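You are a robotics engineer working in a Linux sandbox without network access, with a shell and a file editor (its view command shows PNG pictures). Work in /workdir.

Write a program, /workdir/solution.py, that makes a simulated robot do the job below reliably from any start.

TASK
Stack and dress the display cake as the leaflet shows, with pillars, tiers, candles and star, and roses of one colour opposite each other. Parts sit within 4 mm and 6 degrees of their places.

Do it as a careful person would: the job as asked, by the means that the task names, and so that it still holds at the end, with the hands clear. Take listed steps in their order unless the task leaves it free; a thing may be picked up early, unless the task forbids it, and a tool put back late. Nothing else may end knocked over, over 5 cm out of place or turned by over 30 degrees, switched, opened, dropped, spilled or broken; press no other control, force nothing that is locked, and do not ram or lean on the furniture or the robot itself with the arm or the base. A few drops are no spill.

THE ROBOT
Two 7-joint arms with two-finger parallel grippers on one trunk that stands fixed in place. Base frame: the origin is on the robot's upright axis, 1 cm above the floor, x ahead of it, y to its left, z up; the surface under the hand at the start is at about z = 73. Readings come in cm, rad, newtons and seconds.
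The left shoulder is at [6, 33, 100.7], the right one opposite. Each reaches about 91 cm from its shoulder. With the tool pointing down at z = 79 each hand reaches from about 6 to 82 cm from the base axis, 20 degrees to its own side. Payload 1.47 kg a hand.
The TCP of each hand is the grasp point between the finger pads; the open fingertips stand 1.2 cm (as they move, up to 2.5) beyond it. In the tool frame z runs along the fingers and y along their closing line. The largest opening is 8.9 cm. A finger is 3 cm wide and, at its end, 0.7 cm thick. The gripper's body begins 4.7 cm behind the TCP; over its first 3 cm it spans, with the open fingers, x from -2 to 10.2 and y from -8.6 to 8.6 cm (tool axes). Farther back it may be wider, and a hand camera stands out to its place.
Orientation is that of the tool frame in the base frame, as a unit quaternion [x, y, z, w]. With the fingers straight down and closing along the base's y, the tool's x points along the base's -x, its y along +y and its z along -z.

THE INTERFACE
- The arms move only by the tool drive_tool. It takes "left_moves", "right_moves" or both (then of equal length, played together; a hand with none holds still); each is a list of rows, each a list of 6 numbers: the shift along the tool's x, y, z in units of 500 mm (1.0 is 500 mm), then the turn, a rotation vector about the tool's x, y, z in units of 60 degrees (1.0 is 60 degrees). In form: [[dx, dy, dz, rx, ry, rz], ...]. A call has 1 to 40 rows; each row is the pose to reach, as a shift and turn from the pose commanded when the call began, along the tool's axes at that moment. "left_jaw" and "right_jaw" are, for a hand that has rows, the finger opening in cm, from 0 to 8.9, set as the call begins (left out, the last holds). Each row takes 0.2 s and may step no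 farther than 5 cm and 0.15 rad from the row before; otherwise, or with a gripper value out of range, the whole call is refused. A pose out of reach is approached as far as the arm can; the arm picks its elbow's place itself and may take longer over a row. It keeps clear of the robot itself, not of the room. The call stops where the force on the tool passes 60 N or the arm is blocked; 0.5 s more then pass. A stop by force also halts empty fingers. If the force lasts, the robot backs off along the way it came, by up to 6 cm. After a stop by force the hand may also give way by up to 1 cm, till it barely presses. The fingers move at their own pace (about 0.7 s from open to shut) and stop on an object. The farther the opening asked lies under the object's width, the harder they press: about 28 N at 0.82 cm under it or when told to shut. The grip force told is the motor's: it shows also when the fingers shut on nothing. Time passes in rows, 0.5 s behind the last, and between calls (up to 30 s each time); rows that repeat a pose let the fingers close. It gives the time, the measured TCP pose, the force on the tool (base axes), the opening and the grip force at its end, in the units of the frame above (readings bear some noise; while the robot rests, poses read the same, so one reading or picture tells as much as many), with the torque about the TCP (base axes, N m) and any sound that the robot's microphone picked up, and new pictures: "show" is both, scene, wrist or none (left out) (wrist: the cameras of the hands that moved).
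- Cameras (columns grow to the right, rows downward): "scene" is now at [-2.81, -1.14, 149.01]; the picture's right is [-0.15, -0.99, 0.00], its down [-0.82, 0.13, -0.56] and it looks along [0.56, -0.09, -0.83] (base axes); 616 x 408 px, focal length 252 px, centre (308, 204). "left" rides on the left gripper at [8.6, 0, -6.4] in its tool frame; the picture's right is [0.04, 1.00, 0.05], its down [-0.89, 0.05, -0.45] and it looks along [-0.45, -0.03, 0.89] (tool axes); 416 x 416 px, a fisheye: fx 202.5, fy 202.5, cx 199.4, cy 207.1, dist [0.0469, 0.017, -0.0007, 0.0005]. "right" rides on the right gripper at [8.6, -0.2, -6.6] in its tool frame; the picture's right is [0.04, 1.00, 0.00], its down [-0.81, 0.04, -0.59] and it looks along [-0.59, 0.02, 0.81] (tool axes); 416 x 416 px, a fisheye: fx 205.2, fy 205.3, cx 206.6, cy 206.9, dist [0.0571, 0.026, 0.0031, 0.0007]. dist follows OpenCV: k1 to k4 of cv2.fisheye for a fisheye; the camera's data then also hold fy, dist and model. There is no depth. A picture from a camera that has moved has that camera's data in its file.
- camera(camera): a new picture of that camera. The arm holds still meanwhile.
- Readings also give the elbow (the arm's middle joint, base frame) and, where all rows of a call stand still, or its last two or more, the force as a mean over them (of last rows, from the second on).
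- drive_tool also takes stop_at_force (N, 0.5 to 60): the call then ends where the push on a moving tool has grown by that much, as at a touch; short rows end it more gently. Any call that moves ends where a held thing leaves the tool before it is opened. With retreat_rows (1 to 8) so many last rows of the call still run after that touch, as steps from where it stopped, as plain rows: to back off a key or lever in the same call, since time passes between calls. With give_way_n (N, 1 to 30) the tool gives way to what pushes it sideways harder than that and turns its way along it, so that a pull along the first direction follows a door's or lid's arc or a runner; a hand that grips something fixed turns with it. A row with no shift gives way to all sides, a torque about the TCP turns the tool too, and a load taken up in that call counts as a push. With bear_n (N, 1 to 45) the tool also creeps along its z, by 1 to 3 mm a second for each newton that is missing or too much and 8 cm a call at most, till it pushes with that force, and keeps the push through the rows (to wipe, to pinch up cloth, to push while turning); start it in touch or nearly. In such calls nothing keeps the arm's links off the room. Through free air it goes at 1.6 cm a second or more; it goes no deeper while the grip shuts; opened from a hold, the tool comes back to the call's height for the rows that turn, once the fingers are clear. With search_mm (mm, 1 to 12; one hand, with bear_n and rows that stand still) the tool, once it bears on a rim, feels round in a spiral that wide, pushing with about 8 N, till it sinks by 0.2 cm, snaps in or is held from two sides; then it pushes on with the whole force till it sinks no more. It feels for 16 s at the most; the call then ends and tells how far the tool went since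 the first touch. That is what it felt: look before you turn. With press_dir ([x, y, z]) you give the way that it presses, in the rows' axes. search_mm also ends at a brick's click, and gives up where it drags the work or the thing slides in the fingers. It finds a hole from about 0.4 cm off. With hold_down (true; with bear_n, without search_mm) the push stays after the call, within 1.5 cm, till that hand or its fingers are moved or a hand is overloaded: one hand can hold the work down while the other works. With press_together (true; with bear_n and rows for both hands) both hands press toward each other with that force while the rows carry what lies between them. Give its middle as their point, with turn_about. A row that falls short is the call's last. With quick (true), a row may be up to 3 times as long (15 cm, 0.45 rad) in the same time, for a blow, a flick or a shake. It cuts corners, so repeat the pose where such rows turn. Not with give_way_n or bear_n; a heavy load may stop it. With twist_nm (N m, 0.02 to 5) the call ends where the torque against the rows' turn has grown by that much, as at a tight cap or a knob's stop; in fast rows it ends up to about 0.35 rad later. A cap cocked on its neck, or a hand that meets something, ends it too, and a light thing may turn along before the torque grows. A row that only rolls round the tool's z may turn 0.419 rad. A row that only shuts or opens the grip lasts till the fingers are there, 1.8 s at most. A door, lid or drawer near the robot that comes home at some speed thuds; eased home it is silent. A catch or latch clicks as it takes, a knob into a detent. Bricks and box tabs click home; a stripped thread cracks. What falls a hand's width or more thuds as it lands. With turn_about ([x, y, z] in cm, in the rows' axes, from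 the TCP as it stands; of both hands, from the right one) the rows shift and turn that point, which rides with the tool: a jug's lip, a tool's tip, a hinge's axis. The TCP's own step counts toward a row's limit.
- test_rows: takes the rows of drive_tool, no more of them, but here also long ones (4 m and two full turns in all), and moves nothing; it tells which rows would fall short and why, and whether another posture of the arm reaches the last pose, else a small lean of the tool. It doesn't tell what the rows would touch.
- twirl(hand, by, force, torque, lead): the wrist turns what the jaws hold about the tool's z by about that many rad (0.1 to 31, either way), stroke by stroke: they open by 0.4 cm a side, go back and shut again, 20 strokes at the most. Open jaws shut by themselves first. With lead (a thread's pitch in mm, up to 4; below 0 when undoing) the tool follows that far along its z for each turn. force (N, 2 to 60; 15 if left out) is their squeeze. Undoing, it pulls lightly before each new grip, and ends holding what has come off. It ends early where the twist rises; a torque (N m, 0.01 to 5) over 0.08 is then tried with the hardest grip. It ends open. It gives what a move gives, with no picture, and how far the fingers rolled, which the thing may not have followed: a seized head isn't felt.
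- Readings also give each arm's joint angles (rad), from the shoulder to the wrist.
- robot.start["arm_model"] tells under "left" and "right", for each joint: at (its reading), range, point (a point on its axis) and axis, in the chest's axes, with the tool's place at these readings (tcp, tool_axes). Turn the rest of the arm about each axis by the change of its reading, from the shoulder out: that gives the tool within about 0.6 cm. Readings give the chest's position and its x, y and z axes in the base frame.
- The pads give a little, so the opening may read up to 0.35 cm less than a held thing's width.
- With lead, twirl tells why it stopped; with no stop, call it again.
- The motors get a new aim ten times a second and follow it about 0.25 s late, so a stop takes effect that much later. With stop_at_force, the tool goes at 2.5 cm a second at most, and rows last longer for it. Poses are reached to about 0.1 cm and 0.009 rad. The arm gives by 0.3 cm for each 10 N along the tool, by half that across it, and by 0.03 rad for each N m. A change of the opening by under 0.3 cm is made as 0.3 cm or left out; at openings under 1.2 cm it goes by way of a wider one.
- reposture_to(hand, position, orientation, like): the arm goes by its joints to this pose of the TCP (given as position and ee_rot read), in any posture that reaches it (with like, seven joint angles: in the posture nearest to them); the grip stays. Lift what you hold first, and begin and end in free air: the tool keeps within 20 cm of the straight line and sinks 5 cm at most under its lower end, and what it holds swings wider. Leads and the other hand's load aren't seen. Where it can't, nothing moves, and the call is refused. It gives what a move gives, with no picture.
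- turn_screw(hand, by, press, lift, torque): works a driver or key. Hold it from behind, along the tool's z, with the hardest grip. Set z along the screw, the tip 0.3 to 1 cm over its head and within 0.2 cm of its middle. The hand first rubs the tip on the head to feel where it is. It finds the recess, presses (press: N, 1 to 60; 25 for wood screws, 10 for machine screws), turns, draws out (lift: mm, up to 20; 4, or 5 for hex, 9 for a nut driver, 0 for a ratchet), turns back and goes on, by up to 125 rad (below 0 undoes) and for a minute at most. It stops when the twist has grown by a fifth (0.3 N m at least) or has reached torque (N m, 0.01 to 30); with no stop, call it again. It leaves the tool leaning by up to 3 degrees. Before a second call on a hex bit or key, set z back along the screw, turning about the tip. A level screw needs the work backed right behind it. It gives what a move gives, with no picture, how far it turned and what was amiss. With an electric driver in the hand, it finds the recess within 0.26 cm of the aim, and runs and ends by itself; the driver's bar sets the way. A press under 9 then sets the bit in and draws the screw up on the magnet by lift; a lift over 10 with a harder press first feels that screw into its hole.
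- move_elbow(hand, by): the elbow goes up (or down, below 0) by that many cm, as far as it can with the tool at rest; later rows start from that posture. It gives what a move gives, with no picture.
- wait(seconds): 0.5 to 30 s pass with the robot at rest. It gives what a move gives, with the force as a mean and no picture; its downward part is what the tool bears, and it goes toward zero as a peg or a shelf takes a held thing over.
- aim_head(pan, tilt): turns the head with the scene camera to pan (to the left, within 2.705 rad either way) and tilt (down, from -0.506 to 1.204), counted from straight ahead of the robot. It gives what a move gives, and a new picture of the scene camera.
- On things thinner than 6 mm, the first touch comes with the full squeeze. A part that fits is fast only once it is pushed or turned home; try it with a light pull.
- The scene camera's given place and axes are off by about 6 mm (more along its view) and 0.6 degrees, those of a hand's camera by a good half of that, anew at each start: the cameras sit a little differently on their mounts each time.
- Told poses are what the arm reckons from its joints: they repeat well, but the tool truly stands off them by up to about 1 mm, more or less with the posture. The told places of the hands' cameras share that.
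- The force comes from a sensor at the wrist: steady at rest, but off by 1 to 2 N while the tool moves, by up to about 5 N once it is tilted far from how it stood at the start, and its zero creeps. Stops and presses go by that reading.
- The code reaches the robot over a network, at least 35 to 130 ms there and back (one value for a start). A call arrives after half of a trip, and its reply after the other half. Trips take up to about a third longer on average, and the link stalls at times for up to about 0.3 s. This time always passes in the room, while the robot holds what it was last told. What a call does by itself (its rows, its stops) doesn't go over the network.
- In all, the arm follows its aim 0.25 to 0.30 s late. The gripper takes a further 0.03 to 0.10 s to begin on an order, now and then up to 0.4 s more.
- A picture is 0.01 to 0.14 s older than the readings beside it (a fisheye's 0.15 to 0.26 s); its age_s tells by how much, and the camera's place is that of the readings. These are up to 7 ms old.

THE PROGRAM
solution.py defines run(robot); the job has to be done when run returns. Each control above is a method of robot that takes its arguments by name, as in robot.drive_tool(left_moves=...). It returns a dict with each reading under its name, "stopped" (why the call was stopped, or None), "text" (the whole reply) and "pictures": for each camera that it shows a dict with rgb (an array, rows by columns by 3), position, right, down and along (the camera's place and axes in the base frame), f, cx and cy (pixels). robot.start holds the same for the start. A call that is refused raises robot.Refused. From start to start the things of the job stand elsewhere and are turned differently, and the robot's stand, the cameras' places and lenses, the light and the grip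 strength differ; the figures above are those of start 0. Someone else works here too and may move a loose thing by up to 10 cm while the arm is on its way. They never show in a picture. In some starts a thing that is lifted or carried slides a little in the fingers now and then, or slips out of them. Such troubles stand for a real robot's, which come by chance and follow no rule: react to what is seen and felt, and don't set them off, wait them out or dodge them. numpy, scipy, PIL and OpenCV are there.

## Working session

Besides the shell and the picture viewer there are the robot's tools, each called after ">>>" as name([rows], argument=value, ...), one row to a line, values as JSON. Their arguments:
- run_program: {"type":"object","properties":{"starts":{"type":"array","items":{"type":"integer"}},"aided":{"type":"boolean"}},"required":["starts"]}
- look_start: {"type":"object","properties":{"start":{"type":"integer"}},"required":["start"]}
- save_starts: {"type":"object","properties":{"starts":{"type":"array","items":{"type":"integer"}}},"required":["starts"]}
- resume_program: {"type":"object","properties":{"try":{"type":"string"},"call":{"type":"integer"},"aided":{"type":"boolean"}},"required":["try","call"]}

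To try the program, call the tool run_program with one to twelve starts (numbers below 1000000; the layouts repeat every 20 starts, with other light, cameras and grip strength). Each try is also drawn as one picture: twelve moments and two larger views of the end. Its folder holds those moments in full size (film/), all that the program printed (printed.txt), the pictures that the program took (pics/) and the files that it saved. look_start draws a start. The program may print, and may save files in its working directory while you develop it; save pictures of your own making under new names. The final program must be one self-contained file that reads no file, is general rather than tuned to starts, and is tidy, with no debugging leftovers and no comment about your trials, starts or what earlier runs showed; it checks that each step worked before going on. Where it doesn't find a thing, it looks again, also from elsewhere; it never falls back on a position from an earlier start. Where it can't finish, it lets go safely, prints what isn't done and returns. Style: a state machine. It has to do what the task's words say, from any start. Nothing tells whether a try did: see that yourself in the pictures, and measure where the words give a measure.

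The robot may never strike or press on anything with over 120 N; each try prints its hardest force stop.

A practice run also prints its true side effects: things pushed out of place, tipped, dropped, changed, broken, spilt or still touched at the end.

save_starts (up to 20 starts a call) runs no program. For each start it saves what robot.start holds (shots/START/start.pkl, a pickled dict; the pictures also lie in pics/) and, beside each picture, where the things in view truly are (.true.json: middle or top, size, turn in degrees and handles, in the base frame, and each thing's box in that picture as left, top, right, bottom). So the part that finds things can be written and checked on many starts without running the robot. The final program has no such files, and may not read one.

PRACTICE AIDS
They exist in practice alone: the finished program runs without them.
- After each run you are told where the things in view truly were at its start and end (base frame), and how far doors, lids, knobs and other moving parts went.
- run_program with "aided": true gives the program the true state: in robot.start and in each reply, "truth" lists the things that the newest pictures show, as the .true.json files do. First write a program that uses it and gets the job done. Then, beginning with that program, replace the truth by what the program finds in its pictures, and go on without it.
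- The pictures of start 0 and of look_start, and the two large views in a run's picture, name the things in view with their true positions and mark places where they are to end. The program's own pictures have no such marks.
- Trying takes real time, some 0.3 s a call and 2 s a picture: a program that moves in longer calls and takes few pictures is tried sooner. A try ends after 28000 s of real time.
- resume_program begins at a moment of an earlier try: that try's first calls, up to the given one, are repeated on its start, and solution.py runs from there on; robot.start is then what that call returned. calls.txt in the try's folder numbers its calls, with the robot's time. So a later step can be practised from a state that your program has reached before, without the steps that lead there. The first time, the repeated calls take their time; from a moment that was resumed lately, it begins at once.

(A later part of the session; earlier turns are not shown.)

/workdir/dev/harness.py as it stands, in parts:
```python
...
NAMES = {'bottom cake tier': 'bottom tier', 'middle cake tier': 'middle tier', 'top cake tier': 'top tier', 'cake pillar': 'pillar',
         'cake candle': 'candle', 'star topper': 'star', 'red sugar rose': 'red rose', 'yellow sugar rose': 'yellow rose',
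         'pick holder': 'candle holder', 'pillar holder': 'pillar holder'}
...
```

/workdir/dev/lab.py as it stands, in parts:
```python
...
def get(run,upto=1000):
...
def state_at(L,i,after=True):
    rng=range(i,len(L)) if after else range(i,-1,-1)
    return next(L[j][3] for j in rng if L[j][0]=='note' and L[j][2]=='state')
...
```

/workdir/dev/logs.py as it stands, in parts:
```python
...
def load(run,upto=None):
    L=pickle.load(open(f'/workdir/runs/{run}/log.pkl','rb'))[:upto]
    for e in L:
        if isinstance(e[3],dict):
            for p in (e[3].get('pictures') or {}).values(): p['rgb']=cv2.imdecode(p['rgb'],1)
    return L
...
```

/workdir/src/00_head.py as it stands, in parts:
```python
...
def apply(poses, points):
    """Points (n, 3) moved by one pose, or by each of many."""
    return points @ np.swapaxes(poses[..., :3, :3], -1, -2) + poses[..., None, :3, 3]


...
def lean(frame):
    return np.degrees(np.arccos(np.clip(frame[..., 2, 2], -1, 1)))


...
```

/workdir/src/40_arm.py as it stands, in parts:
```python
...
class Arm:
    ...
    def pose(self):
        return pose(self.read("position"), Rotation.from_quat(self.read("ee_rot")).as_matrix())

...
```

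```bash
cd /workdir/dev && cat tw.py; cat > th.py <<'EOF'
"th.py run part from to: true place of a part in the tool frame of the carrying hand"
from lab import *
run,name,a,b=sys.argv[1],sys.argv[2],int(sys.argv[3]),int(sys.argv[4])
L,V,cams=get(run,b)
for v in V:
    if a<=v.i<=b:
        st=state_at(L,v.i); h=st['arm']; T=v.tools[h]
        ts=[t for t in v.truth if NAMES.get(t['name'])==name]
        if ts:
            t=min(ts,key=lambda t:norm(np.array(t['centre'])-T[:3,3]))
            print(v.i,v.tag[:16],round(v.rd['clock']),'in tool',apply(inv(T),np.array([t['centre']]))[0],'true',t['centre'],'tilt',t['tilt'],'yaw',t['yaw'],'tool lean',(180-lean(T)).round(),'g',v.rd[h+'_finger_gap'],v.rd[h+'_finger_force'])
EOF
python th.py 023_start31 'middle tier' 440 760 | cut -c1-170 | head -50
```

```text
"tw.py run name : true places of things with this name, when they change"
from lab import *
L,V,cams=get(sys.argv[1],9000); seen=[]
for v in V:
    for t in v.truth or []:
        if NAMES.get(t['name'])==sys.argv[2]:
            c=np.r_[t['centre'],t['tilt']/10]
            if all(norm(c-s)>.4 for s in seen) and not v.tag.startswith('exam'): seen.append(c); print(v.i,v.tag,t['centre'],t['tilt'],t['yaw'])
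for i,e in enumerate(L):
    if e[0]!='note' and any('sound' in k or 'heard' in k for k in e[3]): print(i,e[1],[(k,e[3][k]) for k in e[3] if 'sound' in k or 'heard' in k])
443 locate middle ti 635 in tool [-0.07  0.08 11.81] true [35.4, 22.3, 78.3] tilt 0 yaw -71.0 tool lean 0.0 g 2.88 0.0
448 grasp middle tie 641 in tool [-0.02  0.04  4.8 ] true [35.4, 22.3, 78.3] tilt 0 yaw -71.0 tool lean 0.0 g 2.88 0.1
452 grasp middle tie 645 in tool [-0.02  0.05  4.79] true [35.4, 22.3, 78.3] tilt 0 yaw -71.0 tool lean 0.0 g 1.08 10.7
460 aim middle tier 655 in tool [-0.02  0.07  5.99] true [49.7, -4.0, 92.3] tilt 0 yaw -90.0 tool lean 0.0 g 1.08 8.9
480 examine middle t 676 in tool [-0.06  0.05  5.98] true [44.1, 13.1, 109.7] tilt 1 yaw -90.0 tool lean 0.0 g 1.08 9.4
483 examine middle t 679 in tool [-0.01 -0.01  5.97] true [44.0, 13.0, 109.7] tilt 1 yaw -30.0 tool lean 0.0 g 1.08 9.8
486 examine middle t 682 in tool [-0.06 -0.    6.56] true [44.0, 13.1, 109.1] tilt 1 yaw 30.0 tool lean 0.0 g 1.08 9.2
491 examine middle t 688 in tool [0.05 0.04 6.57] true [44.0, 13.0, 109.1] tilt 1 yaw 90.0 tool lean 0.0 g 1.08 8.9
494 examine middle t 691 in tool [ 0.08 -0.02  6.5 ] true [44.0, 13.1, 109.2] tilt 1 yaw 150.0 tool lean 0.0 g 1.08 9.9
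497 examine middle t 694 in tool [ 0.   -0.02  6.5 ] true [44.0, 13.0, 109.2] tilt 1 yaw -150.0 tool lean 0.0 g 1.08 9.1
524 search middle ti 726 in tool [ 2.5   0.69 23.78] true [48.8, -1.5, 90.8] tilt 0 yaw -36.0 tool lean 0.0 g 8.84 0.0
528 search middle ti 733 in tool [ 2.3  -5.16 21.87] true [48.8, -1.5, 90.8] tilt 0 yaw -36.0 tool lean 37.0 g 8.84 0.1
532 search middle ti 741 in tool [ 2.93  2.47 16.94] true [48.8, -1.5, 90.8] tilt 0 yaw -36.0 tool lean 0.0 g 8.84 0.1
536 search middle ti 748 in tool [ 7.83 -2.49 18.86] true [48.8, -1.5, 90.8] tilt 0 yaw -36.0 tool lean 45.0 g 8.84 0.0
540 search middle ti 756 in tool [21.13 -6.45  2.86] true [48.8, -1.5, 90.8] tilt 0 yaw -36.0 tool lean 0.0 g 8.84 0.0
543 search middle ti 759 in tool [ 10.19 -17.48   2.98] true [48.8, -1.5, 90.8] tilt 0 yaw -36.0 tool lean 0.0 g 8.84 0.1
546 search middle ti 762 in tool [-12.78  -9.74   2.95] true [48.8, -1.5, 90.8] tilt 0 yaw -36.0 tool lean 0.0 g 8.84 0.1
553 search middle ti 779 in tool [-34.94 -23.11  16.93] true [48.8, -1.5, 90.8] tilt 0 yaw -36.0 tool lean 0.0 g 8.84 0.0
557 search middle ti 786 in tool [-34.99 -23.04  16.93] true [48.8, -1.5, 90.8] tilt 0 yaw -36.0 tool lean 0.0 g 8.84 0.0
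561 search middle ti 793 in tool [-34.99 -23.04  16.93] true [48.8, -1.5, 90.8] tilt 0 yaw -36.0 tool lean 0.0 g 8.84 0.1
565 search middle ti 801 in tool [-34.94 -23.11  16.93] true [48.8, -1.5, 90.8] tilt 0 yaw -36.0 tool lean 0.0 g 8.84 0.0
569 search middle ti 808 in tool [-34.99 -23.04  16.93] true [48.8, -1.5, 90.8] tilt 0 yaw -36.0 tool lean 0.0 g 8.84 0.1
572 search middle ti 812 in tool [-34.94 -23.11  16.93] true [48.8, -1.5, 90.8] tilt 0 yaw -36.0 tool lean 0.0 g 8.84 0.0
576 search middle ti 821 in tool [-34.99 -23.04  16.93] true [48.8, -1.5, 90.8] tilt 0 yaw -36.0 tool lean 0.0 g 8.84 0.0
580 close search mid 842 in tool [-34.99 -23.04  16.93] true [48.8, -1.5, 90.8] tilt 0 yaw -36.0 tool lean 0.0 g 8.84 0.0
583 close search mid 846 in tool [-34.94 -23.11  16.93] true [48.8, -1.5, 90.8] tilt 0 yaw -36.0 tool lean 0.0 g 8.84 0.0
586 close search mid 850 in tool [-35.04 -23.13  16.93] true [48.8, -1.6, 90.8] tilt 0 yaw -35.0 tool lean 0.0 g 8.84 0.0
590 close search mid 854 in tool [-10.27 -21.5   29.79] true [28.2, 12.2, 77.9] tilt 150 yaw 124.0 tool lean 0.0 g 8.84 0.0
594 close search mid 886 in tool [-10.35 -21.45  29.79] true [28.3, 12.2, 77.9] tilt 150 yaw 124.0 tool lean 0.0 g 8.84 0.1
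606 close search mid 898 in tool [-10.35 -21.45  29.79] true [28.3, 12.2, 77.9] tilt 150 yaw 124.0 tool lean 0.0 g 8.84 0.0
610 close search mid 904 in tool [-10.32 -21.48  29.79] true [28.3, 12.2, 77.9] tilt 150 yaw 124.0 tool lean 0.0 g 8.84 0.0
613 close search mid 908 in tool [-10.35 -21.45  29.79] true [28.3, 12.2, 77.9] tilt 150 yaw 124.0 tool lean 0.0 g 8.84 0.1
617 close search mid 941 in tool [-10.35 -21.45  29.79] true [28.3, 12.2, 77.9] tilt 150 yaw 124.0 tool lean 0.0 g 8.84 0.1
620 close search mid 946 in tool [-10.32 -21.48  29.79] true [28.3, 12.2, 77.9] tilt 150 yaw 124.0 tool lean 0.0 g 8.84 0.1
623 close search mid 950 in tool [-10.35 -21.45  29.79] true [28.3, 12.2, 77.9] tilt 150 yaw 124.0 tool lean 0.0 g 8.84 0.1
627 close search mid 954 in tool [-10.32 -21.49  29.79] true [28.3, 12.2, 77.9] tilt 150 yaw 124.0 tool lean 0.0 g 8.84 0.1
633 close search mid 966 in tool [20.49  6.33 14.18] true [28.3, 12.2, 77.9] tilt 150 yaw 124.0 tool lean 0.0 g 8.84 0.0
636 close search mid 971 in tool [-13.86  -6.88  19.98] true [28.3, 12.2, 77.9] tilt 150 yaw 124.0 tool lean 26.0 g 8.84 0.0
639 close search mid 975 in tool [ -3.03 -17.88  17.28] true [28.3, 12.2, 77.9] tilt 150 yaw 124.0 tool lean 26.0 g 8.84 0.0
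643 close search mid 980 in tool [-13.69  -3.27  -1.91] true [28.3, 12.2, 77.9] tilt 150 yaw 124.0 tool lean 49.0 g 8.84 0.0
650 search middle ti 1018 in tool [25.19 16.6  25.23] true [28.4, 12.2, 77.9] tilt 150 yaw 124.0 tool lean 0.0 g 8.84 0.1
654 search middle ti 1026 in tool [-20.88 -16.62   6.24] true [28.4, 12.2, 77.9] tilt 150 yaw 124.0 tool lean 45.0 g 8.84 0.1
658 search middle ti 1033 in tool [23.54 16.36 29.71] true [28.4, 12.2, 77.9] tilt 150 yaw 124.0 tool lean 0.0 g 8.84 0.1
662 search middle ti 1041 in tool [-15.83 -16.24  13.51] true [28.4, 12.2, 77.9] tilt 150 yaw 124.0 tool lean 45.0 g 8.84 0.0
666 search middle ti 1049 in tool [30.38  6.39 15.88] true [28.4, 12.2, 77.9] tilt 150 yaw 124.0 tool lean 0.0 g 8.84 0.1
669 search middle ti 1052 in tool [19.42 -4.68 15.86] true [28.4, 12.2, 77.9] tilt 150 yaw 124.0 tool lean 0.0 g 8.84 0.0
672 search middle ti 1055 in tool [ 1.62 -3.3  15.85] true [28.4, 12.2, 77.9] tilt 150 yaw 124.0 tool lean 0.0 g 8.84 0.1
678 search middle ti 1071 in tool [-10.56 -21.46  29.76] true [28.4, 12.2, 77.9] tilt 150 yaw 124.0 tool lean 0.0 g 8.84 0.1
682 search middle ti 1079 in tool [-10.56 -21.46  29.76] true [28.4, 12.2, 77.9] tilt 150 yaw 124.0 tool lean 0.0 g 8.84 0.0
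686 search middle ti 1087 in tool [-10.56 -21.46  29.76] true [28.4, 12.2, 77.9] tilt 150 yaw 124.0 tool lean 0.0 g 8.84 0.0Traceback (most recent call last):
  File "/workdir/dev/th.py", line 7, in <module>
    st=state_at(L,v.i); h=st['arm']; T=v.tools[h]
  File "/workdir/dev/lab.py", line 49, in state_at
    return next(L[j][3] for j in rng if L[j][0]=='note' and L[j][2]=='state')
StopIteration
```

```bash
cd /workdir/dev && python th.py 023_start30 'middle tier' 720 900 | cut -c1-170 | head -50;  python th.py 023_start30 'pillar' 430 700 | cut -c1-170 | head -50
```

```text
723 locate middle ti 876 in tool [ 0.78 -0.06 11.73] true [52.0, 19.4, 78.5] tilt 0 yaw -91.0 tool lean 15.0 g 2.81 0.1
728 grasp middle tie 881 in tool [ 0.84 -0.01  4.75] true [52.0, 19.4, 78.5] tilt 0 yaw -91.0 tool lean 15.0 g 2.81 0.1
732 grasp middle tie 885 in tool [ 0.82 -0.03  4.74] true [52.0, 19.4, 78.5] tilt 0 yaw -91.0 tool lean 15.0 g 0.91 9.6
741 aim middle tier 898 in tool [ 0.27 -0.01  4.96] true [65.6, -3.9, 92.3] tilt 13 yaw -164.0 tool lean 15.0 g 0.91 6.5
763 examine middle t 924 in tool [0.3  0.02 4.93] true [43.7, 6.1, 111.4] tilt 2 yaw -120.0 tool lean 0.0 g 0.91 6.6
766 examine middle t 928 in tool [ 0.3  -0.01  4.94] true [43.8, 5.8, 111.4] tilt 2 yaw -60.0 tool lean 0.0 g 0.91 5.5
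769 examine middle t 931 in tool [ 0.25 -0.02  4.96] true [44.1, 5.8, 111.4] tilt 2 yaw 0.0 tool lean 0.0 g 0.91 6.5
772 examine middle t 934 in tool [0.28 0.05 4.88] true [44.2, 5.9, 111.4] tilt 2 yaw 60.0 tool lean 0.0 g 0.91 6.3
775 examine middle t 937 in tool [ 0.24 -0.02  4.92] true [44.2, 6.2, 111.4] tilt 2 yaw 120.0 tool lean 0.0 g 0.91 6.2
778 examine middle t 940 in tool [ 0.28 -0.01  4.91] true [43.9, 6.3, 111.4] tilt 2 yaw 180.0 tool lean 0.0 g 0.91 6.4
810 search middle ti 980 in tool [ 2.17 -0.1  18.04] true [54.9, 15.9, 78.5] tilt 0 yaw -75.0 tool lean 0.0 g 8.89 0.0
814 search middle ti 988 in tool [ 0.64 -0.65 17.26] true [54.9, 15.9, 78.5] tilt 0 yaw -75.0 tool lean 45.0 g 8.89 0.0
818 search middle ti 996 in tool [12.8  19.3  26.25] true [54.9, 15.9, 78.5] tilt 0 yaw -75.0 tool lean 15.0 g 8.89 0.0
821 search middle ti 1001 in tool [ -8.41 -19.06  21.52] true [54.9, 15.9, 78.5] tilt 0 yaw -75.0 tool lean 22.0 g 8.89 0.0
824 search middle ti 1006 in tool [19.31 11.87  9.95] true [54.9, 15.9, 78.5] tilt 0 yaw -75.0 tool lean 15.0 g 8.89 0.1
827 search middle ti 1009 in tool [ 9.85  1.8  15.89] true [54.9, 15.9, 78.5] tilt 0 yaw -75.0 tool lean 0.0 g 8.89 0.0
830 search middle ti 1011 in tool [-3.39  7.13 15.87] true [54.9, 15.9, 78.5] tilt 0 yaw -75.0 tool lean 0.0 g 8.89 0.0
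839 search middle ti 1030 in tool [-31.71  -4.99  29.12] true [54.9, 15.9, 78.5] tilt 0 yaw -75.0 tool lean 0.0 g 8.89 0.0
842 search middle ti 1035 in tool [-31.71  -4.99  29.12] true [54.9, 15.9, 78.5] tilt 0 yaw -75.0 tool lean 0.0 g 8.89 0.1
845 search middle ti 1040 in tool [-31.65  -5.    29.17] true [54.9, 15.9, 78.5] tilt 0 yaw -75.0 tool lean 0.0 g 8.89 0.1
849 search middle ti 1047 in tool [-31.65  -5.    29.17] true [54.9, 15.9, 78.5] tilt 0 yaw -75.0 tool lean 0.0 g 8.89 0.0
853 search middle ti 1052 in tool [-31.67  -5.01  29.17] true [54.9, 15.9, 78.5] tilt 0 yaw -75.0 tool lean 0.0 g 8.89 0.1
857 search middle ti 1056 in tool [-31.71  -4.99  29.12] true [54.9, 15.9, 78.5] tilt 0 yaw -75.0 tool lean 0.0 g 8.89 0.0
861 search middle ti 1062 in tool [-31.65  -5.    29.17] true [54.9, 15.9, 78.5] tilt 0 yaw -75.0 tool lean 0.0 g 8.89 0.0
870 locate middle ti 1088 in tool [ 0.76 -0.04 11.77] true [54.9, 15.9, 78.5] tilt 0 yaw -75.0 tool lean 15.0 g 2.76 0.0
875 grasp middle tie 1094 in tool [ 0.85 -0.    4.76] true [54.9, 15.9, 78.5] tilt 0 yaw -75.0 tool lean 15.0 g 2.76 0.1
879 grasp middle tie 1097 in tool [ 0.85 -0.    4.65] true [54.9, 16.0, 78.6] tilt 0 yaw -75.0 tool lean 15.0 g 0.96 6.2
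430 locate pillar 560 in tool [ 0.98  0.03 11.53] true [57.3, -28.2, 79.5] tilt 0 yaw -116.0 tool lean 15.0 g 3.33 0.1
435 grasp pillar 566 in tool [0.98 0.03 4.5 ] true [57.3, -28.2, 79.5] tilt 0 yaw -116.0 tool lean 15.0 g 3.33 0.2
439 grasp pillar 569 in tool [0.97 0.03 4.49] true [57.3, -28.2, 79.5] tilt 1 yaw -116.0 tool lean 15.0 g 1.64 22.7
447 aim pillar 577 in tool [0.98 0.03 4.5 ] true [61.7, -1.5, 87.4] tilt 1 yaw -32.0 tool lean 15.0 g 1.61 22.3
468 examine pillar 598 in tool [0.96 0.03 4.52] true [43.1, -19.7, 111.8] tilt 14 yaw 11.0 tool lean 0.0 g 1.61 22.0
471 examine pillar 601 in tool [0.98 0.05 4.48] true [43.8, -19.0, 111.8] tilt 14 yaw -49.0 tool lean 0.0 g 1.61 21.6
474 examine pillar 604 in tool [0.93 0.05 4.51] true [44.7, -19.4, 111.8] tilt 14 yaw -109.0 tool lean 0.0 g 1.61 22.1
477 examine pillar 607 in tool [0.93 0.06 4.49] true [44.9, -20.3, 111.8] tilt 14 yaw -169.0 tool lean 0.0 g 1.61 21.9
480 examine pillar 610 in tool [0.95 0.01 4.57] true [44.3, -20.9, 111.8] tilt 14 yaw 131.0 tool lean 0.0 g 1.61 22.1
483 examine pillar 613 in tool [1.01 0.01 4.52] true [43.3, -20.7, 111.8] tilt 14 yaw 71.0 tool lean 0.0 g 1.61 21.4
506 aim pillar 640 in tool [0.97 0.08 4.51] true [61.7, -1.5, 87.4] tilt 0 yaw 32.0 tool lean 14.0 g 1.61 21.6
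527 examine pillar 660 in tool [0.93 0.06 4.51] true [43.1, -19.7, 111.8] tilt 15 yaw 10.0 tool lean 0.0 g 1.61 21.4
530 examine pillar 662 in tool [1.01 0.08 4.54] true [43.8, -19.0, 111.8] tilt 15 yaw -50.0 tool lean 0.0 g 1.61 21.9
533 examine pillar 666 in tool [0.96 0.05 4.53] true [44.7, -19.4, 111.8] tilt 15 yaw -110.0 tool lean 0.0 g 1.61 22.0
536 examine pillar 669 in tool [0.95 0.02 4.51] true [44.9, -20.3, 111.8] tilt 14 yaw -170.0 tool lean 0.0 g 1.61 22.3
539 examine pillar 672 in tool [ 0.76 -0.01  4.33] true [44.2, -20.7, 112.0] tilt 13 yaw 129.0 tool lean 0.0 g 1.56 21.2
542 examine pillar 675 in tool [0.75 0.06 4.34] true [43.4, -20.5, 112.0] tilt 13 yaw 69.0 tool lean 0.0 g 1.56 21.4
565 aim pillar 701 in tool [0.8  0.06 4.31] true [61.8, -1.5, 87.6] tilt 1 yaw 30.0 tool lean 14.0 g 1.56 21.7
586 examine pillar 721 in tool [ 0.84 -0.02  4.3 ] true [43.2, -19.8, 112.0] tilt 13 yaw 9.0 tool lean 0.0 g 1.56 21.4
589 examine pillar 724 in tool [ 0.85 -0.02  4.3 ] true [43.8, -19.2, 112.0] tilt 13 yaw -51.0 tool lean 0.0 g 1.56 22.2
592 examine pillar 727 in tool [0.78 0.01 4.29] true [44.6, -19.5, 112.0] tilt 13 yaw -111.0 tool lean 0.0 g 1.56 21.5
595 examine pillar 730 in tool [0.81 0.05 4.29] true [44.8, -20.3, 112.0] tilt 13 yaw -171.0 tool lean 0.0 g 1.56 21.5
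598 examine pillar 733 in tool [ 0.81 -0.01  4.29] true [44.2, -20.8, 112.0] tilt 13 yaw 129.0 tool lean 0.0 g 1.56 20.6
601 examine pillar 736 in tool [0.83 0.01 4.28] true [43.4, -20.6, 112.0] tilt 13 yaw 69.0 tool lean 0.0 g 1.56 21.4
624 aim pillar 762 in tool [0.52 0.04 3.8 ] true [62.0, -1.5, 88.2] tilt 5 yaw 29.0 tool lean 14.0 g 1.56 21.4
645 examine pillar 782 in tool [0.56 0.06 3.84] true [43.5, -19.8, 112.5] tilt 9 yaw 8.0 tool lean 0.0 g 1.56 21.7
648 examine pillar 785 in tool [0.55 0.01 3.81] true [43.9, -19.5, 112.5] tilt 9 yaw -52.0 tool lean 0.0 g 1.56 21.4
651 examine pillar 788 in tool [0.55 0.01 3.87] true [44.4, -19.6, 112.4] tilt 9 yaw -112.0 tool lean 0.0 g 1.56 21.7
654 examine pillar 792 in tool [ 0.51 -0.02  3.9 ] true [44.5, -20.1, 112.4] tilt 9 yaw -172.0 tool lean 0.0 g 1.56 21.4
657 examine pillar 795 in tool [ 0.51 -0.04  3.88] true [44.2, -20.5, 112.4] tilt 9 yaw 128.0 tool lean 0.0 g 1.56 21.2
660 examine pillar 798 in tool [0.57 0.02 3.9 ] true [43.6, -20.4, 112.4] tilt 9 yaw 68.0 tool lean 0.0 g 1.56 20.6
682 aim pillar 818 in tool [0.55 0.02 3.9 ] true [61.7, -1.5, 87.3] tilt 1 yaw 79.0 tool lean 9.0 g 1.56 20.9
694 verify pillar 836 in tool [ 0.5   0.04 10.79] true [61.7, -1.5, 82.4] tilt 0 yaw 79.0 tool lean 9.0 g 2.68 0.1Traceback (most recent call last):
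  File "/workdir/dev/th.py", line 7, in <module>
    st=state_at(L,v.i); h=st['arm']; T=v.tools[h]
  File "/workdir/dev/lab.py", line 49, in state_at
    return next(L[j][3] for j in rng if L[j][0]=='note' and L[j][2]=='state')
StopIteration
```

```bash
cd /workdir/dev && cat logs.py; cat > t46.py <<'EOF'
"slides of held parts"
from lab import *
import pickle,os
for d in sorted(sum((glob.glob('/workdir/runs/'+g) for g in sys.argv[1].split(',')),[])):
    f=glob.glob(d+'/**/log.pkl',recursive=True)
    if not f: continue
    L=pickle.load(open(f[0],'rb')); rd={}; prev=None; held=0; out=[]; arm=None; t0=None
    notes=[(i,e[3]) for i,e in enumerate(L) if e[0]=='note' and e[2]=='state']
    for i,e in enumerate(L):
        if e[0]=='note' or 'refused' in e[3]: continue
        rd.update(e[3]); tag=e[1]
        st=next((s for j,s in notes if j>i),None)
        if not st or st['part'] is None: continue
        h=st['arm']; name=tag.split(' ',1)[1] if ' ' in tag else ''
        if 'left the tool' in str(e[3].get('stopped')): out.append(f'  {i} {tag} OUT after {rd["clock"]-t0:.0f}s'); 
        if not e[3].get('pictures'): continue
        if rd[h+'_finger_force']<1.2 or tag.split()[0] not in('grasp','aim','examine','inspect','cross_check'): prev=None; continue
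        T=pose(rd[h+'_position'],Rotation.from_quat(rd[h+'_ee_rot']).as_matrix())
        ts=[t for t in e[3].get('truth',[]) if NAMES.get(t['name'])==name and norm(np.array(t['centre'])-T[:3,3])<8]
        if not ts: continue
        t=min(ts,key=lambda t:norm(np.array(t['centre'])-T[:3,3]-3*T[:3,2])); p=apply(inv(T),np.array([t['centre']]))[0]
        if tag.startswith('grasp'): prev=None; t0=rd['clock']
        if prev is not None:
            held+=rd['clock']-prev[1]
            if norm(p-prev[0])>0.22:
                touched=any(x[1].startswith('insert') for x in L[prev[2]:i])
                out.append(f'  {i} {tag} {p-prev[0]} at {prev[1]-t0:.0f}-{rd["clock"]-t0:.0f}s F {rd[h+"_finger_force"]} tilt {t["tilt"]} {"TOUCH" if touched else ""}')
        prev=(p,rd['clock'],i)
    if held: print(os.path.basename(d),'held',round(held)); 
    if out: print('\n'.join(out))
EOF
python t46.py '013*,015*,016*,017*,018*,019*,023*' | cut -c1-130
```

```text
import pickle, cv2, numpy as np, glob, re, sys
def load(run,upto=None):
    L=pickle.load(open(f'/workdir/runs/{run}/log.pkl','rb'))[:upto]
    for e in L:
        if isinstance(e[3],dict):
            for p in (e[3].get('pictures') or {}).values(): p['rgb']=cv2.imdecode(p['rgb'],1)
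    return L
def shots(L):
    "list of (index, tag, camera, picture, reading, truth)"
    rd={}; out=[]
    for i,(name,tag,kw,r) in enumerate(L):
        if name=='note' or 'refused' in r: continue
        rd={**rd,**r}
        for c,p in (r.get('pictures') or {}).items(): out.append((i,tag,c,p,rd,r.get('truth')))
    return out
def sheet(ims,cols,out='/workdir/pics/m.png'):
    H=max(i.shape[0] for i in ims);W=max(i.shape[1] for i in ims)
    ims=[cv2.copyMakeBorder(i,0,H-i.shape[0],0,W-i.shape[1],0) for i in ims]
    while len(ims)%cols: ims.append(ims[0]*0)
    cv2.imwrite(out,np.vstack([np.hstack(ims[i:i+cols]) for i in range(0,len(ims),cols)]))
if __name__=='__main__':
    ims=[]
    for run in sys.argv[1].split(','):
      for i,tag,c,p,rd,tr in shots(load(run)):
        if re.search(sys.argv[2],f'{i} {tag} {c}'):
            im=p['rgb'][...,::-1]
            im=im[::-1,::-1] if c!='scene' else im[:,100:516]
            if len(sys.argv)>5:
                x0,y0,x1,y1=map(int,sys.argv[5].split(',')); im=im[y0:y1,x0:x1]
            sc=float(sys.argv[4]); im=cv2.resize(im,None,fx=sc,fy=sc,interpolation=cv2.INTER_CUBIC if sc>=1 else cv2.INTER_AREA); cv2.putText(im,f'{i} {tag} {c[0]}',(3,14),0,0.45,(0,255,0),1); ims.append(im)
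    sheet(ims,int(sys.argv[3]))
013_start1 held 144
013_start16 held 143
  417 grasp middle tier OUT after 82s
  419 grasp middle tier OUT after 2s
  485 grasp middle tier OUT after 115s
  487 grasp middle tier OUT after 2s
013_start3 held 123
013_start6 held 139
013_start7 held 144
015_start20 held 126
015_start25 held 186
015_start28 held 149
  544 aim candle [-0.19  0.12  0.03] at 0-11s F 28.0 tilt 0 
015_start29 held 164
  409 inspect pillar [-0.28 -0.05 -0.04] at 25-29s F 18.9 tilt 46 
  424 aim pillar [ 0.08  0.06 -0.22] at 37-46s F 18.5 tilt 4 TOUCH
  637 aim pillar [ 0.44  0.01 -0.13] at 0-10s F 23.1 tilt 0 
  643 inspect pillar [-0.24  0.06  0.11] at 10-15s F 23.2 tilt 75 
  659 aim pillar [ 0.26 -0.16 -0.11] at 27-36s F 23.1 tilt 2 
015_start30 held 22
015_start32 held 136
015_start33 held 128
015_start34 held 130
  408 carry middle tier OUT after 4s
  482 aim middle tier [-0.01  0.02  0.51] at 0-11s F 7.7 tilt 0 
  526 grasp top tier OUT after 63s
015_start35 held 120
  382 aim yellow rose [-0.12 -0.07 -0.25] at 22-33s F 18.0 tilt 13 TOUCH
016_start28 held 275
  285 aim pillar [ 0.19  0.17 -0.21] at 23-33s F 19.6 tilt 3 TOUCH
  387 aim pillar [0.06 0.23 0.1 ] at 0-22s F 21.3 tilt 2 
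  488 aim middle tier [ 0.72 -0.01  0.23] at 0-27s F 10.8 tilt 14 
  501 aim middle tier [-1.8   0.04  0.59] at 27-46s F 9.9 tilt 15 
  514 aim middle tier [ 0.35 -0.04  0.06] at 46-67s F 10.4 tilt 9 
016_start35 held 51
  107 aim red rose [-0.1  -0.24 -0.07] at 0-21s F 17.4 tilt 6 
018_start28 held 794
  625 aim middle tier [ 0.23  0.05 -0.02] at 0-32s F 10.6 tilt 6 
  646 aim middle tier [ 0.43 -0.04  0.04] at 32-59s F 9.5 tilt 12 
018_start35 held 118
  584 aim yellow rose [-0.06 -0.17 -0.2 ] at 26-48s F 18.0 tilt 11 
023_start21 held 496
023_start22 held 578
  1212 aim top tier [0.01 0.02 0.51] at 0-8s F 4.8 tilt 0 
023_start23 held 371
023_start24 held 177
023_start28 held 214
023_start29 held 245
  653 examine candle [-0.14 -0.1  -0.14] at 8-31s F 28.4 tilt 0 
023_start30 held 696
  539 examine pillar [-0.19 -0.04 -0.18] at 100-103s F 21.2 tilt 13 
  624 aim pillar [-0.31  0.03 -0.48] at 168-194s F 21.4 tilt 5 
  741 aim middle tier [-0.56  0.02  0.22] at 0-13s F 6.5 tilt 13 
  880 grasp middle tier OUT after 2s
023_start31 held 125
  460 aim middle tier [0.01 0.02 1.2 ] at 0-10s F 8.9 tilt 0 
  486 examine middle tier [-0.05  0.01  0.59] at 34-38s F 9.2 tilt 1 
  517 carry middle tier OUT after 77s
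023_start32 held 301
023_start35 held 450
  613 grasp top tier OUT after 63s
  902 aim candle [-0.01  0.11  0.38] at 0-9s F 28.0 tilt 0 
023_start37 held 207
023_start38 held 368
  858 aim star [0.44 0.08 0.5 ] at 0-11s F 27.6 tilt 0 
  879 examine star [-0.17 -0.13  0.07] at 11-38s F 27.1 tilt 30 
```

```bash
cd /workdir/dev && cat > tq.py <<'EOF'
"tq.py run from to : trace with orientation and joints"
from lab import *
import pickle
L=pickle.load(open(f'/workdir/runs/{sys.argv[1]}/log.pkl','rb')); a,b=int(sys.argv[2]),int(sys.argv[3])
for i,(n,tag,kw,r) in enumerate(L):
    if not a<=i<=b or n in('note','camera'): continue
    if 'refused' in r: print(i,tag[:8],'REFUSED',np.array(kw.get('position')),np.array(kw.get('like'))); continue
    h=kw.get('hand') or ('left' if 'left_moves' in kw else 'right')
    R=Rotation.from_quat(r[h+'_ee_rot']).as_matrix()
    print(i,tag[:8],n[:3],h[0],round(r['clock'],1),np.array(r[h+'_position']).round(1),'z',R[:,2].round(2),'F',np.array(r[h+'_contact_force']),'M',np.array(r[h+'_moment']),r[h+'_finger_gap'],r[h+'_finger_force'],np.array(r[h+'_joint angles']).round(1) if len(sys.argv)>4 else '',(r['stopped'] or '')[20:50])
EOF
python tq.py 023_start30 729 741; python tq.py 023_start30 876 905; python tq.py 023_start31 450 460;  python tq.py 023_start31 480 488; python tq.py 023_start31 516 517
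```

```text
729 grasp mi dri l 882.6 [51.6 19.3 83.3] z [ 0.25  0.06 -0.97] F [-0.5 -0.7 -0.2] M [ 0.09 -0.1   0.01] 2.81 0.0  
730 grasp mi dri l 884.3 [51.6 19.3 83.3] z [ 0.25  0.07 -0.97] F [-0.6 -0.8 -0.2] M [ 0.1  -0.11  0.01] 0.96 10.4  
731 grasp mi dri l 885.3 [51.6 19.3 83.3] z [ 0.25  0.06 -0.97] F [-0.6 -1.  -0.4] M [ 0.14 -0.11  0.02] 0.91 9.6  
733 grasp mi dri l 887.2 [51.5 19.3 85.7] z [ 0.25  0.06 -0.97] F [-0.4 -0.9 -1.5] M [ 0.13 -0.1   0.02] 0.91 6.2  
735 carry mi rep l 888.8 [ 51.5  19.3 101.8] z [ 0.25  0.06 -0.97] F [-0.4 -0.9 -1.5] M [ 0.12 -0.1   0.01] 0.91 5.7  
736 carry mi rep l 892.4 [ 60.2   8.5 103.6] z [ 0.2  -0.08 -0.98] F [-0.5 -1.  -1.2] M [ 0.14 -0.08  0.02] 0.91 6.4  
737 carry mi rep l 896.0 [ 65.1  -3.  101.7] z [ 0.14 -0.22 -0.96] F [-0.7 -1.1 -1.3] M [ 0.16 -0.12  0.04] 0.91 5.9  
738 carry mi rep l 896.9 [65.1 -3.  97.2] z [ 0.14 -0.23 -0.96] F [-0.9 -1.  -1.1] M [ 0.15 -0.13  0.04] 0.91 6.0  
740 aim midd dri l 897.9 [65.1 -3.  97.2] z [ 0.14 -0.22 -0.96] F [-0.4 -1.1 -1.1] M [ 0.17 -0.07  0.02] 0.91 6.5  
876 grasp mi dri l 1095.2 [54.5 16.  83.3] z [ 0.26 -0.   -0.97] F [-0.7 -1.2  0.2] M [ 0.16 -0.1   0.03] 2.76 0.1  
877 grasp mi dri l 1096.4 [54.5 16.  83.3] z [ 0.26 -0.   -0.97] F [-0.6 -1.4  0.3] M [ 0.16 -0.07  0.03] 1.04 7.9  
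878 grasp mi dri l 1097.4 [54.5 16.  83.3] z [ 0.26 -0.   -0.97] F [-0.8 -1.5  0.3] M [ 0.17 -0.09  0.03] 0.96 6.2  
880 grasp mi dri l 1099.2 [54.6 16.  85.8] z [ 0.26 -0.   -0.97] F [-0.6 -1.2  0.1] M [ 0.16 -0.09  0.02] 0.73 0.0  ft hand): the held thing left 
884 search m rep l 1100.9 [56.7 16.9 98.6] z [-0.  0. -1.] F [-0.7 -1.   0.1] M [ 0.15 -0.1  -0.02] 0.73 0.0  
885 search m dri l 1102.5 [56.7 16.9 98.6] z [-0.  0. -1.] F [-0.5 -0.9  0.4] M [ 0.14 -0.08 -0.01] 8.89 0.1  
886 search m dri l 1103.5 [56.7 16.9 98.6] z [-0.  0. -1.] F [-0.4 -1.1  0.4] M [ 0.16 -0.08 -0.02] 8.89 0.1  
888 search m rep l 1107.0 [53.7 21.7 98.1] z [ 0.44  0.32 -0.84] F [-0.5 -0.8 -0.3] M [ 0.11 -0.09  0.  ] 8.89 0.1  
889 search m rep l 1110.3 [42.4 15.  92.7] z [ 0.71 -0.   -0.71] F [-0.4 -1.3 -0.4] M [ 0.13 -0.11  0.12] 8.89 0.0  
890 search m dri l 1111.3 [42.4 15.  92.7] z [ 0.71  0.   -0.71] F [-0.6 -1.5 -0.4] M [ 0.14 -0.12  0.13] 8.89 0.0  
892 search m rep l 1114.1 [ 55.3  13.2 102.6] z [ 0.68  0.22 -0.7 ] F [-0.3 -1.2 -0.7] M [ 0.13 -0.12  0.09] 8.89 0.0  
893 search m rep l 1116.7 [ 60.7   7.  106.7] z [ 0.52  0.23 -0.82] F [-0.5 -1.  -0.2] M [ 0.11 -0.1   0.03] 8.89 0.1  
894 search m rep l 1119.2 [ 60.6  -3.4 107.2] z [ 0.26  0.   -0.97] F [-0.5 -1.   0.2] M [ 0.14 -0.08  0.02] 8.89 0.2  
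895 search m dri l 1120.2 [ 60.6  -3.4 107.2] z [ 0.26  0.   -0.97] F [-0.5 -1.   0.1] M [ 0.14 -0.09  0.01] 8.89 0.1  
897 search m rep l 1124.2 [ 63.4   6.4 105.7] z [ 0.   -0.37 -0.93] F [-0.5 -1.7  0.2] M [ 0.22 -0.08  0.01] 8.89 0.1  
898 search m dri l 1125.2 [ 63.4   6.4 105.7] z [ 0.   -0.37 -0.93] F [-0.5 -1.7  0.2] M [ 0.23 -0.09  0.01] 8.89 0.1  
900 search m rep l 1129.1 [74.9 24.8 93.9] z [ 0.26 -0.01 -0.97] F [-0.7 -1.1  0.1] M [ 0.15 -0.12  0.02] 8.89 0.2  
901 search m dri l 1130.1 [74.9 24.7 93.9] z [ 0.26 -0.   -0.97] F [-0.7 -1.1  0.2] M [ 0.14 -0.11  0.03] 8.89 0.1  
903 search m rep l 1131.5 [65.  28.8 94.3] z [ 0. -0. -1.] F [-0.7 -0.9 -0.1] M [ 0.12 -0.11 -0.02] 8.89 0.0  
904 search m dri l 1132.5 [65.1 28.8 94.3] z [ 0. -0. -1.] F [-0.6 -0.9  0.2] M [ 0.12 -0.09 -0.02] 8.89 0.1  
450 grasp mi dri l 643.7 [35.4 22.3 83.1] z [-0. -0. -1.] F [ 0.9 -0.1  0.4] M [ 0.03  0.13 -0.01] 1.12 11.8  
451 grasp mi dri l 644.8 [35.4 22.3 83.1] z [-0. -0. -1.] F [ 0.9 -0.4  0.4] M [ 0.06  0.13 -0.01] 1.08 10.7  
453 grasp mi dri l 647.5 [35.4 22.2 85.6] z [-0. -0. -1.] F [ 1.1 -0.4 -4.1] M [ 0.07  0.15 -0.01] 1.08 9.8  
455 carry mi rep l 648.9 [35.4 22.3 93.6] z [-0. -0. -1.] F [ 1.1 -0.3 -4. ] M [ 0.06  0.16 -0.01] 1.08 9.8  
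456 carry mi rep l 650.5 [44.7 10.6 98.5] z [-0.   -0.01 -1.  ] F [ 0.8 -0.5 -4. ] M [ 0.11  0.1  -0.01] 1.08 9.1  
457 carry mi rep l 652.8 [49.7 -3.9 98.3] z [-0.01 -0.01 -1.  ] F [ 0.8 -0.3 -4.4] M [ 0.08  0.15 -0.02] 1.08 9.3  
459 aim midd dri l 654.7 [49.7 -4.  98.3] z [-0.01 -0.01 -1.  ] F [ 0.8 -0.3 -4.1] M [ 0.06  0.13 -0.01] 1.08 8.9  
481 examine  rep l 677.9 [ 44.   13.  115.7] z [-0.  0. -1.] F [ 0.9 -0.5 -4. ] M [ 0.08  0.14 -0.01] 1.08 9.4  
482 examine  dri r 679.0 [ 40.5   7.  104. ] z [ 0.5   0.86 -0.  ] F [-0.1 -0.2 -0.4] M [ 0.02  0.02 -0.07] 2.88 0.0  
484 examine  rep l 681.3 [ 44.   13.  115.7] z [ 0.  0. -1.] F [ 0.8 -0.6 -4. ] M [ 0.1   0.12 -0.01] 1.08 9.5  
485 examine  dri r 682.4 [ 40.5   7.  104. ] z [ 0.5   0.87 -0.  ] F [-0.5 -0.2 -0.3] M [ 0.01  0.03 -0.12] 2.88 0.0  
487 examine  rep l 683.6 [ 44.   13.  119.6] z [ 0.  0. -1.] F [ 0.5 -0.6 -4.4] M [ 0.1   0.08 -0.01] 1.08 9.5  
488 examine  rep l 685.7 [ 44.   12.9 119.7] z [-0.  0. -1.] F [ 1.  -0.5 -4.1] M [ 0.09  0.14 -0.01] 1.08 9.9  
516 carry mi rep l 718.6 [ 48.3   4.8 108.6] z [-0.02 -0.01 -1.  ] F [ 1.  -0.5 -4. ] M [ 0.09  0.13 -0.02] 1.08 9.6  
517 carry mi rep l 721.4 [ 49.7  -1.3 103.1] z [-0.02 -0.02 -1.  ] F [ 1.3 -0.6 -0.8] M [ 0.08  0.19 -0.01] 0.72 0.1   the held thing left the tool;
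```

```bash
cd /workdir/dev && cat x_grip.py | head -60; python logs.py 023_start30 '^(728|732|741|763|766|769|875|879|887) ' 3 1.0; grep -l "" ../runs/01[0-4]*/printed.txt | head -20
```

```text
def run(robot):
    def go(z, n, jaw=None, **kw):
        if jaw is not None: kw['left_jaw'] = jaw
        r = robot.drive_tool(left_moves=[[0, 0, -z / 50 * min(1, (i + 1) / max(n - 1, 1)), 0, 0, 0] for i in range(n)], **kw)
        print(r['left_finger_gap'], r['left_finger_force'], r['left_contact_force'][2], (r['stopped'] or '')[11:17], end=' | ')
    for jaw in (0.90, 0.90, 0.90, 0.8, 0.8, 0.7, 0.7, 0.6, 1.0, 1.0):
        print('\n', jaw, end=': ')
        go(0, 2, jaw); go(0, 2); go(0, 2); go(2.5, 6, stop_at_force=15); go(0, 10); go(-2.5, 10, stop_at_force=5); robot.drive_tool(left_moves=[[0] * 6] * 2, left_jaw=2.8)
../runs/010_start11/printed.txt
../runs/010_start16/printed.txt
../runs/010_start3/printed.txt
../runs/011_start1/printed.txt
../runs/011_start2/printed.txt
../runs/011_start3/printed.txt
../runs/011_start4/printed.txt
../runs/011_start5/printed.txt
../runs/011_start7/printed.txt
../runs/012_start1/printed.txt
../runs/012_start2/printed.txt
../runs/012_start3/printed.txt
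../runs/012_start4/printed.txt
../runs/012_start5/printed.txt
../runs/012_start6/printed.txt
../runs/013_start1/printed.txt
../runs/013_start16/printed.txt
../runs/013_start3/printed.txt
../runs/013_start6/printed.txt
../runs/013_start7/printed.txt
```

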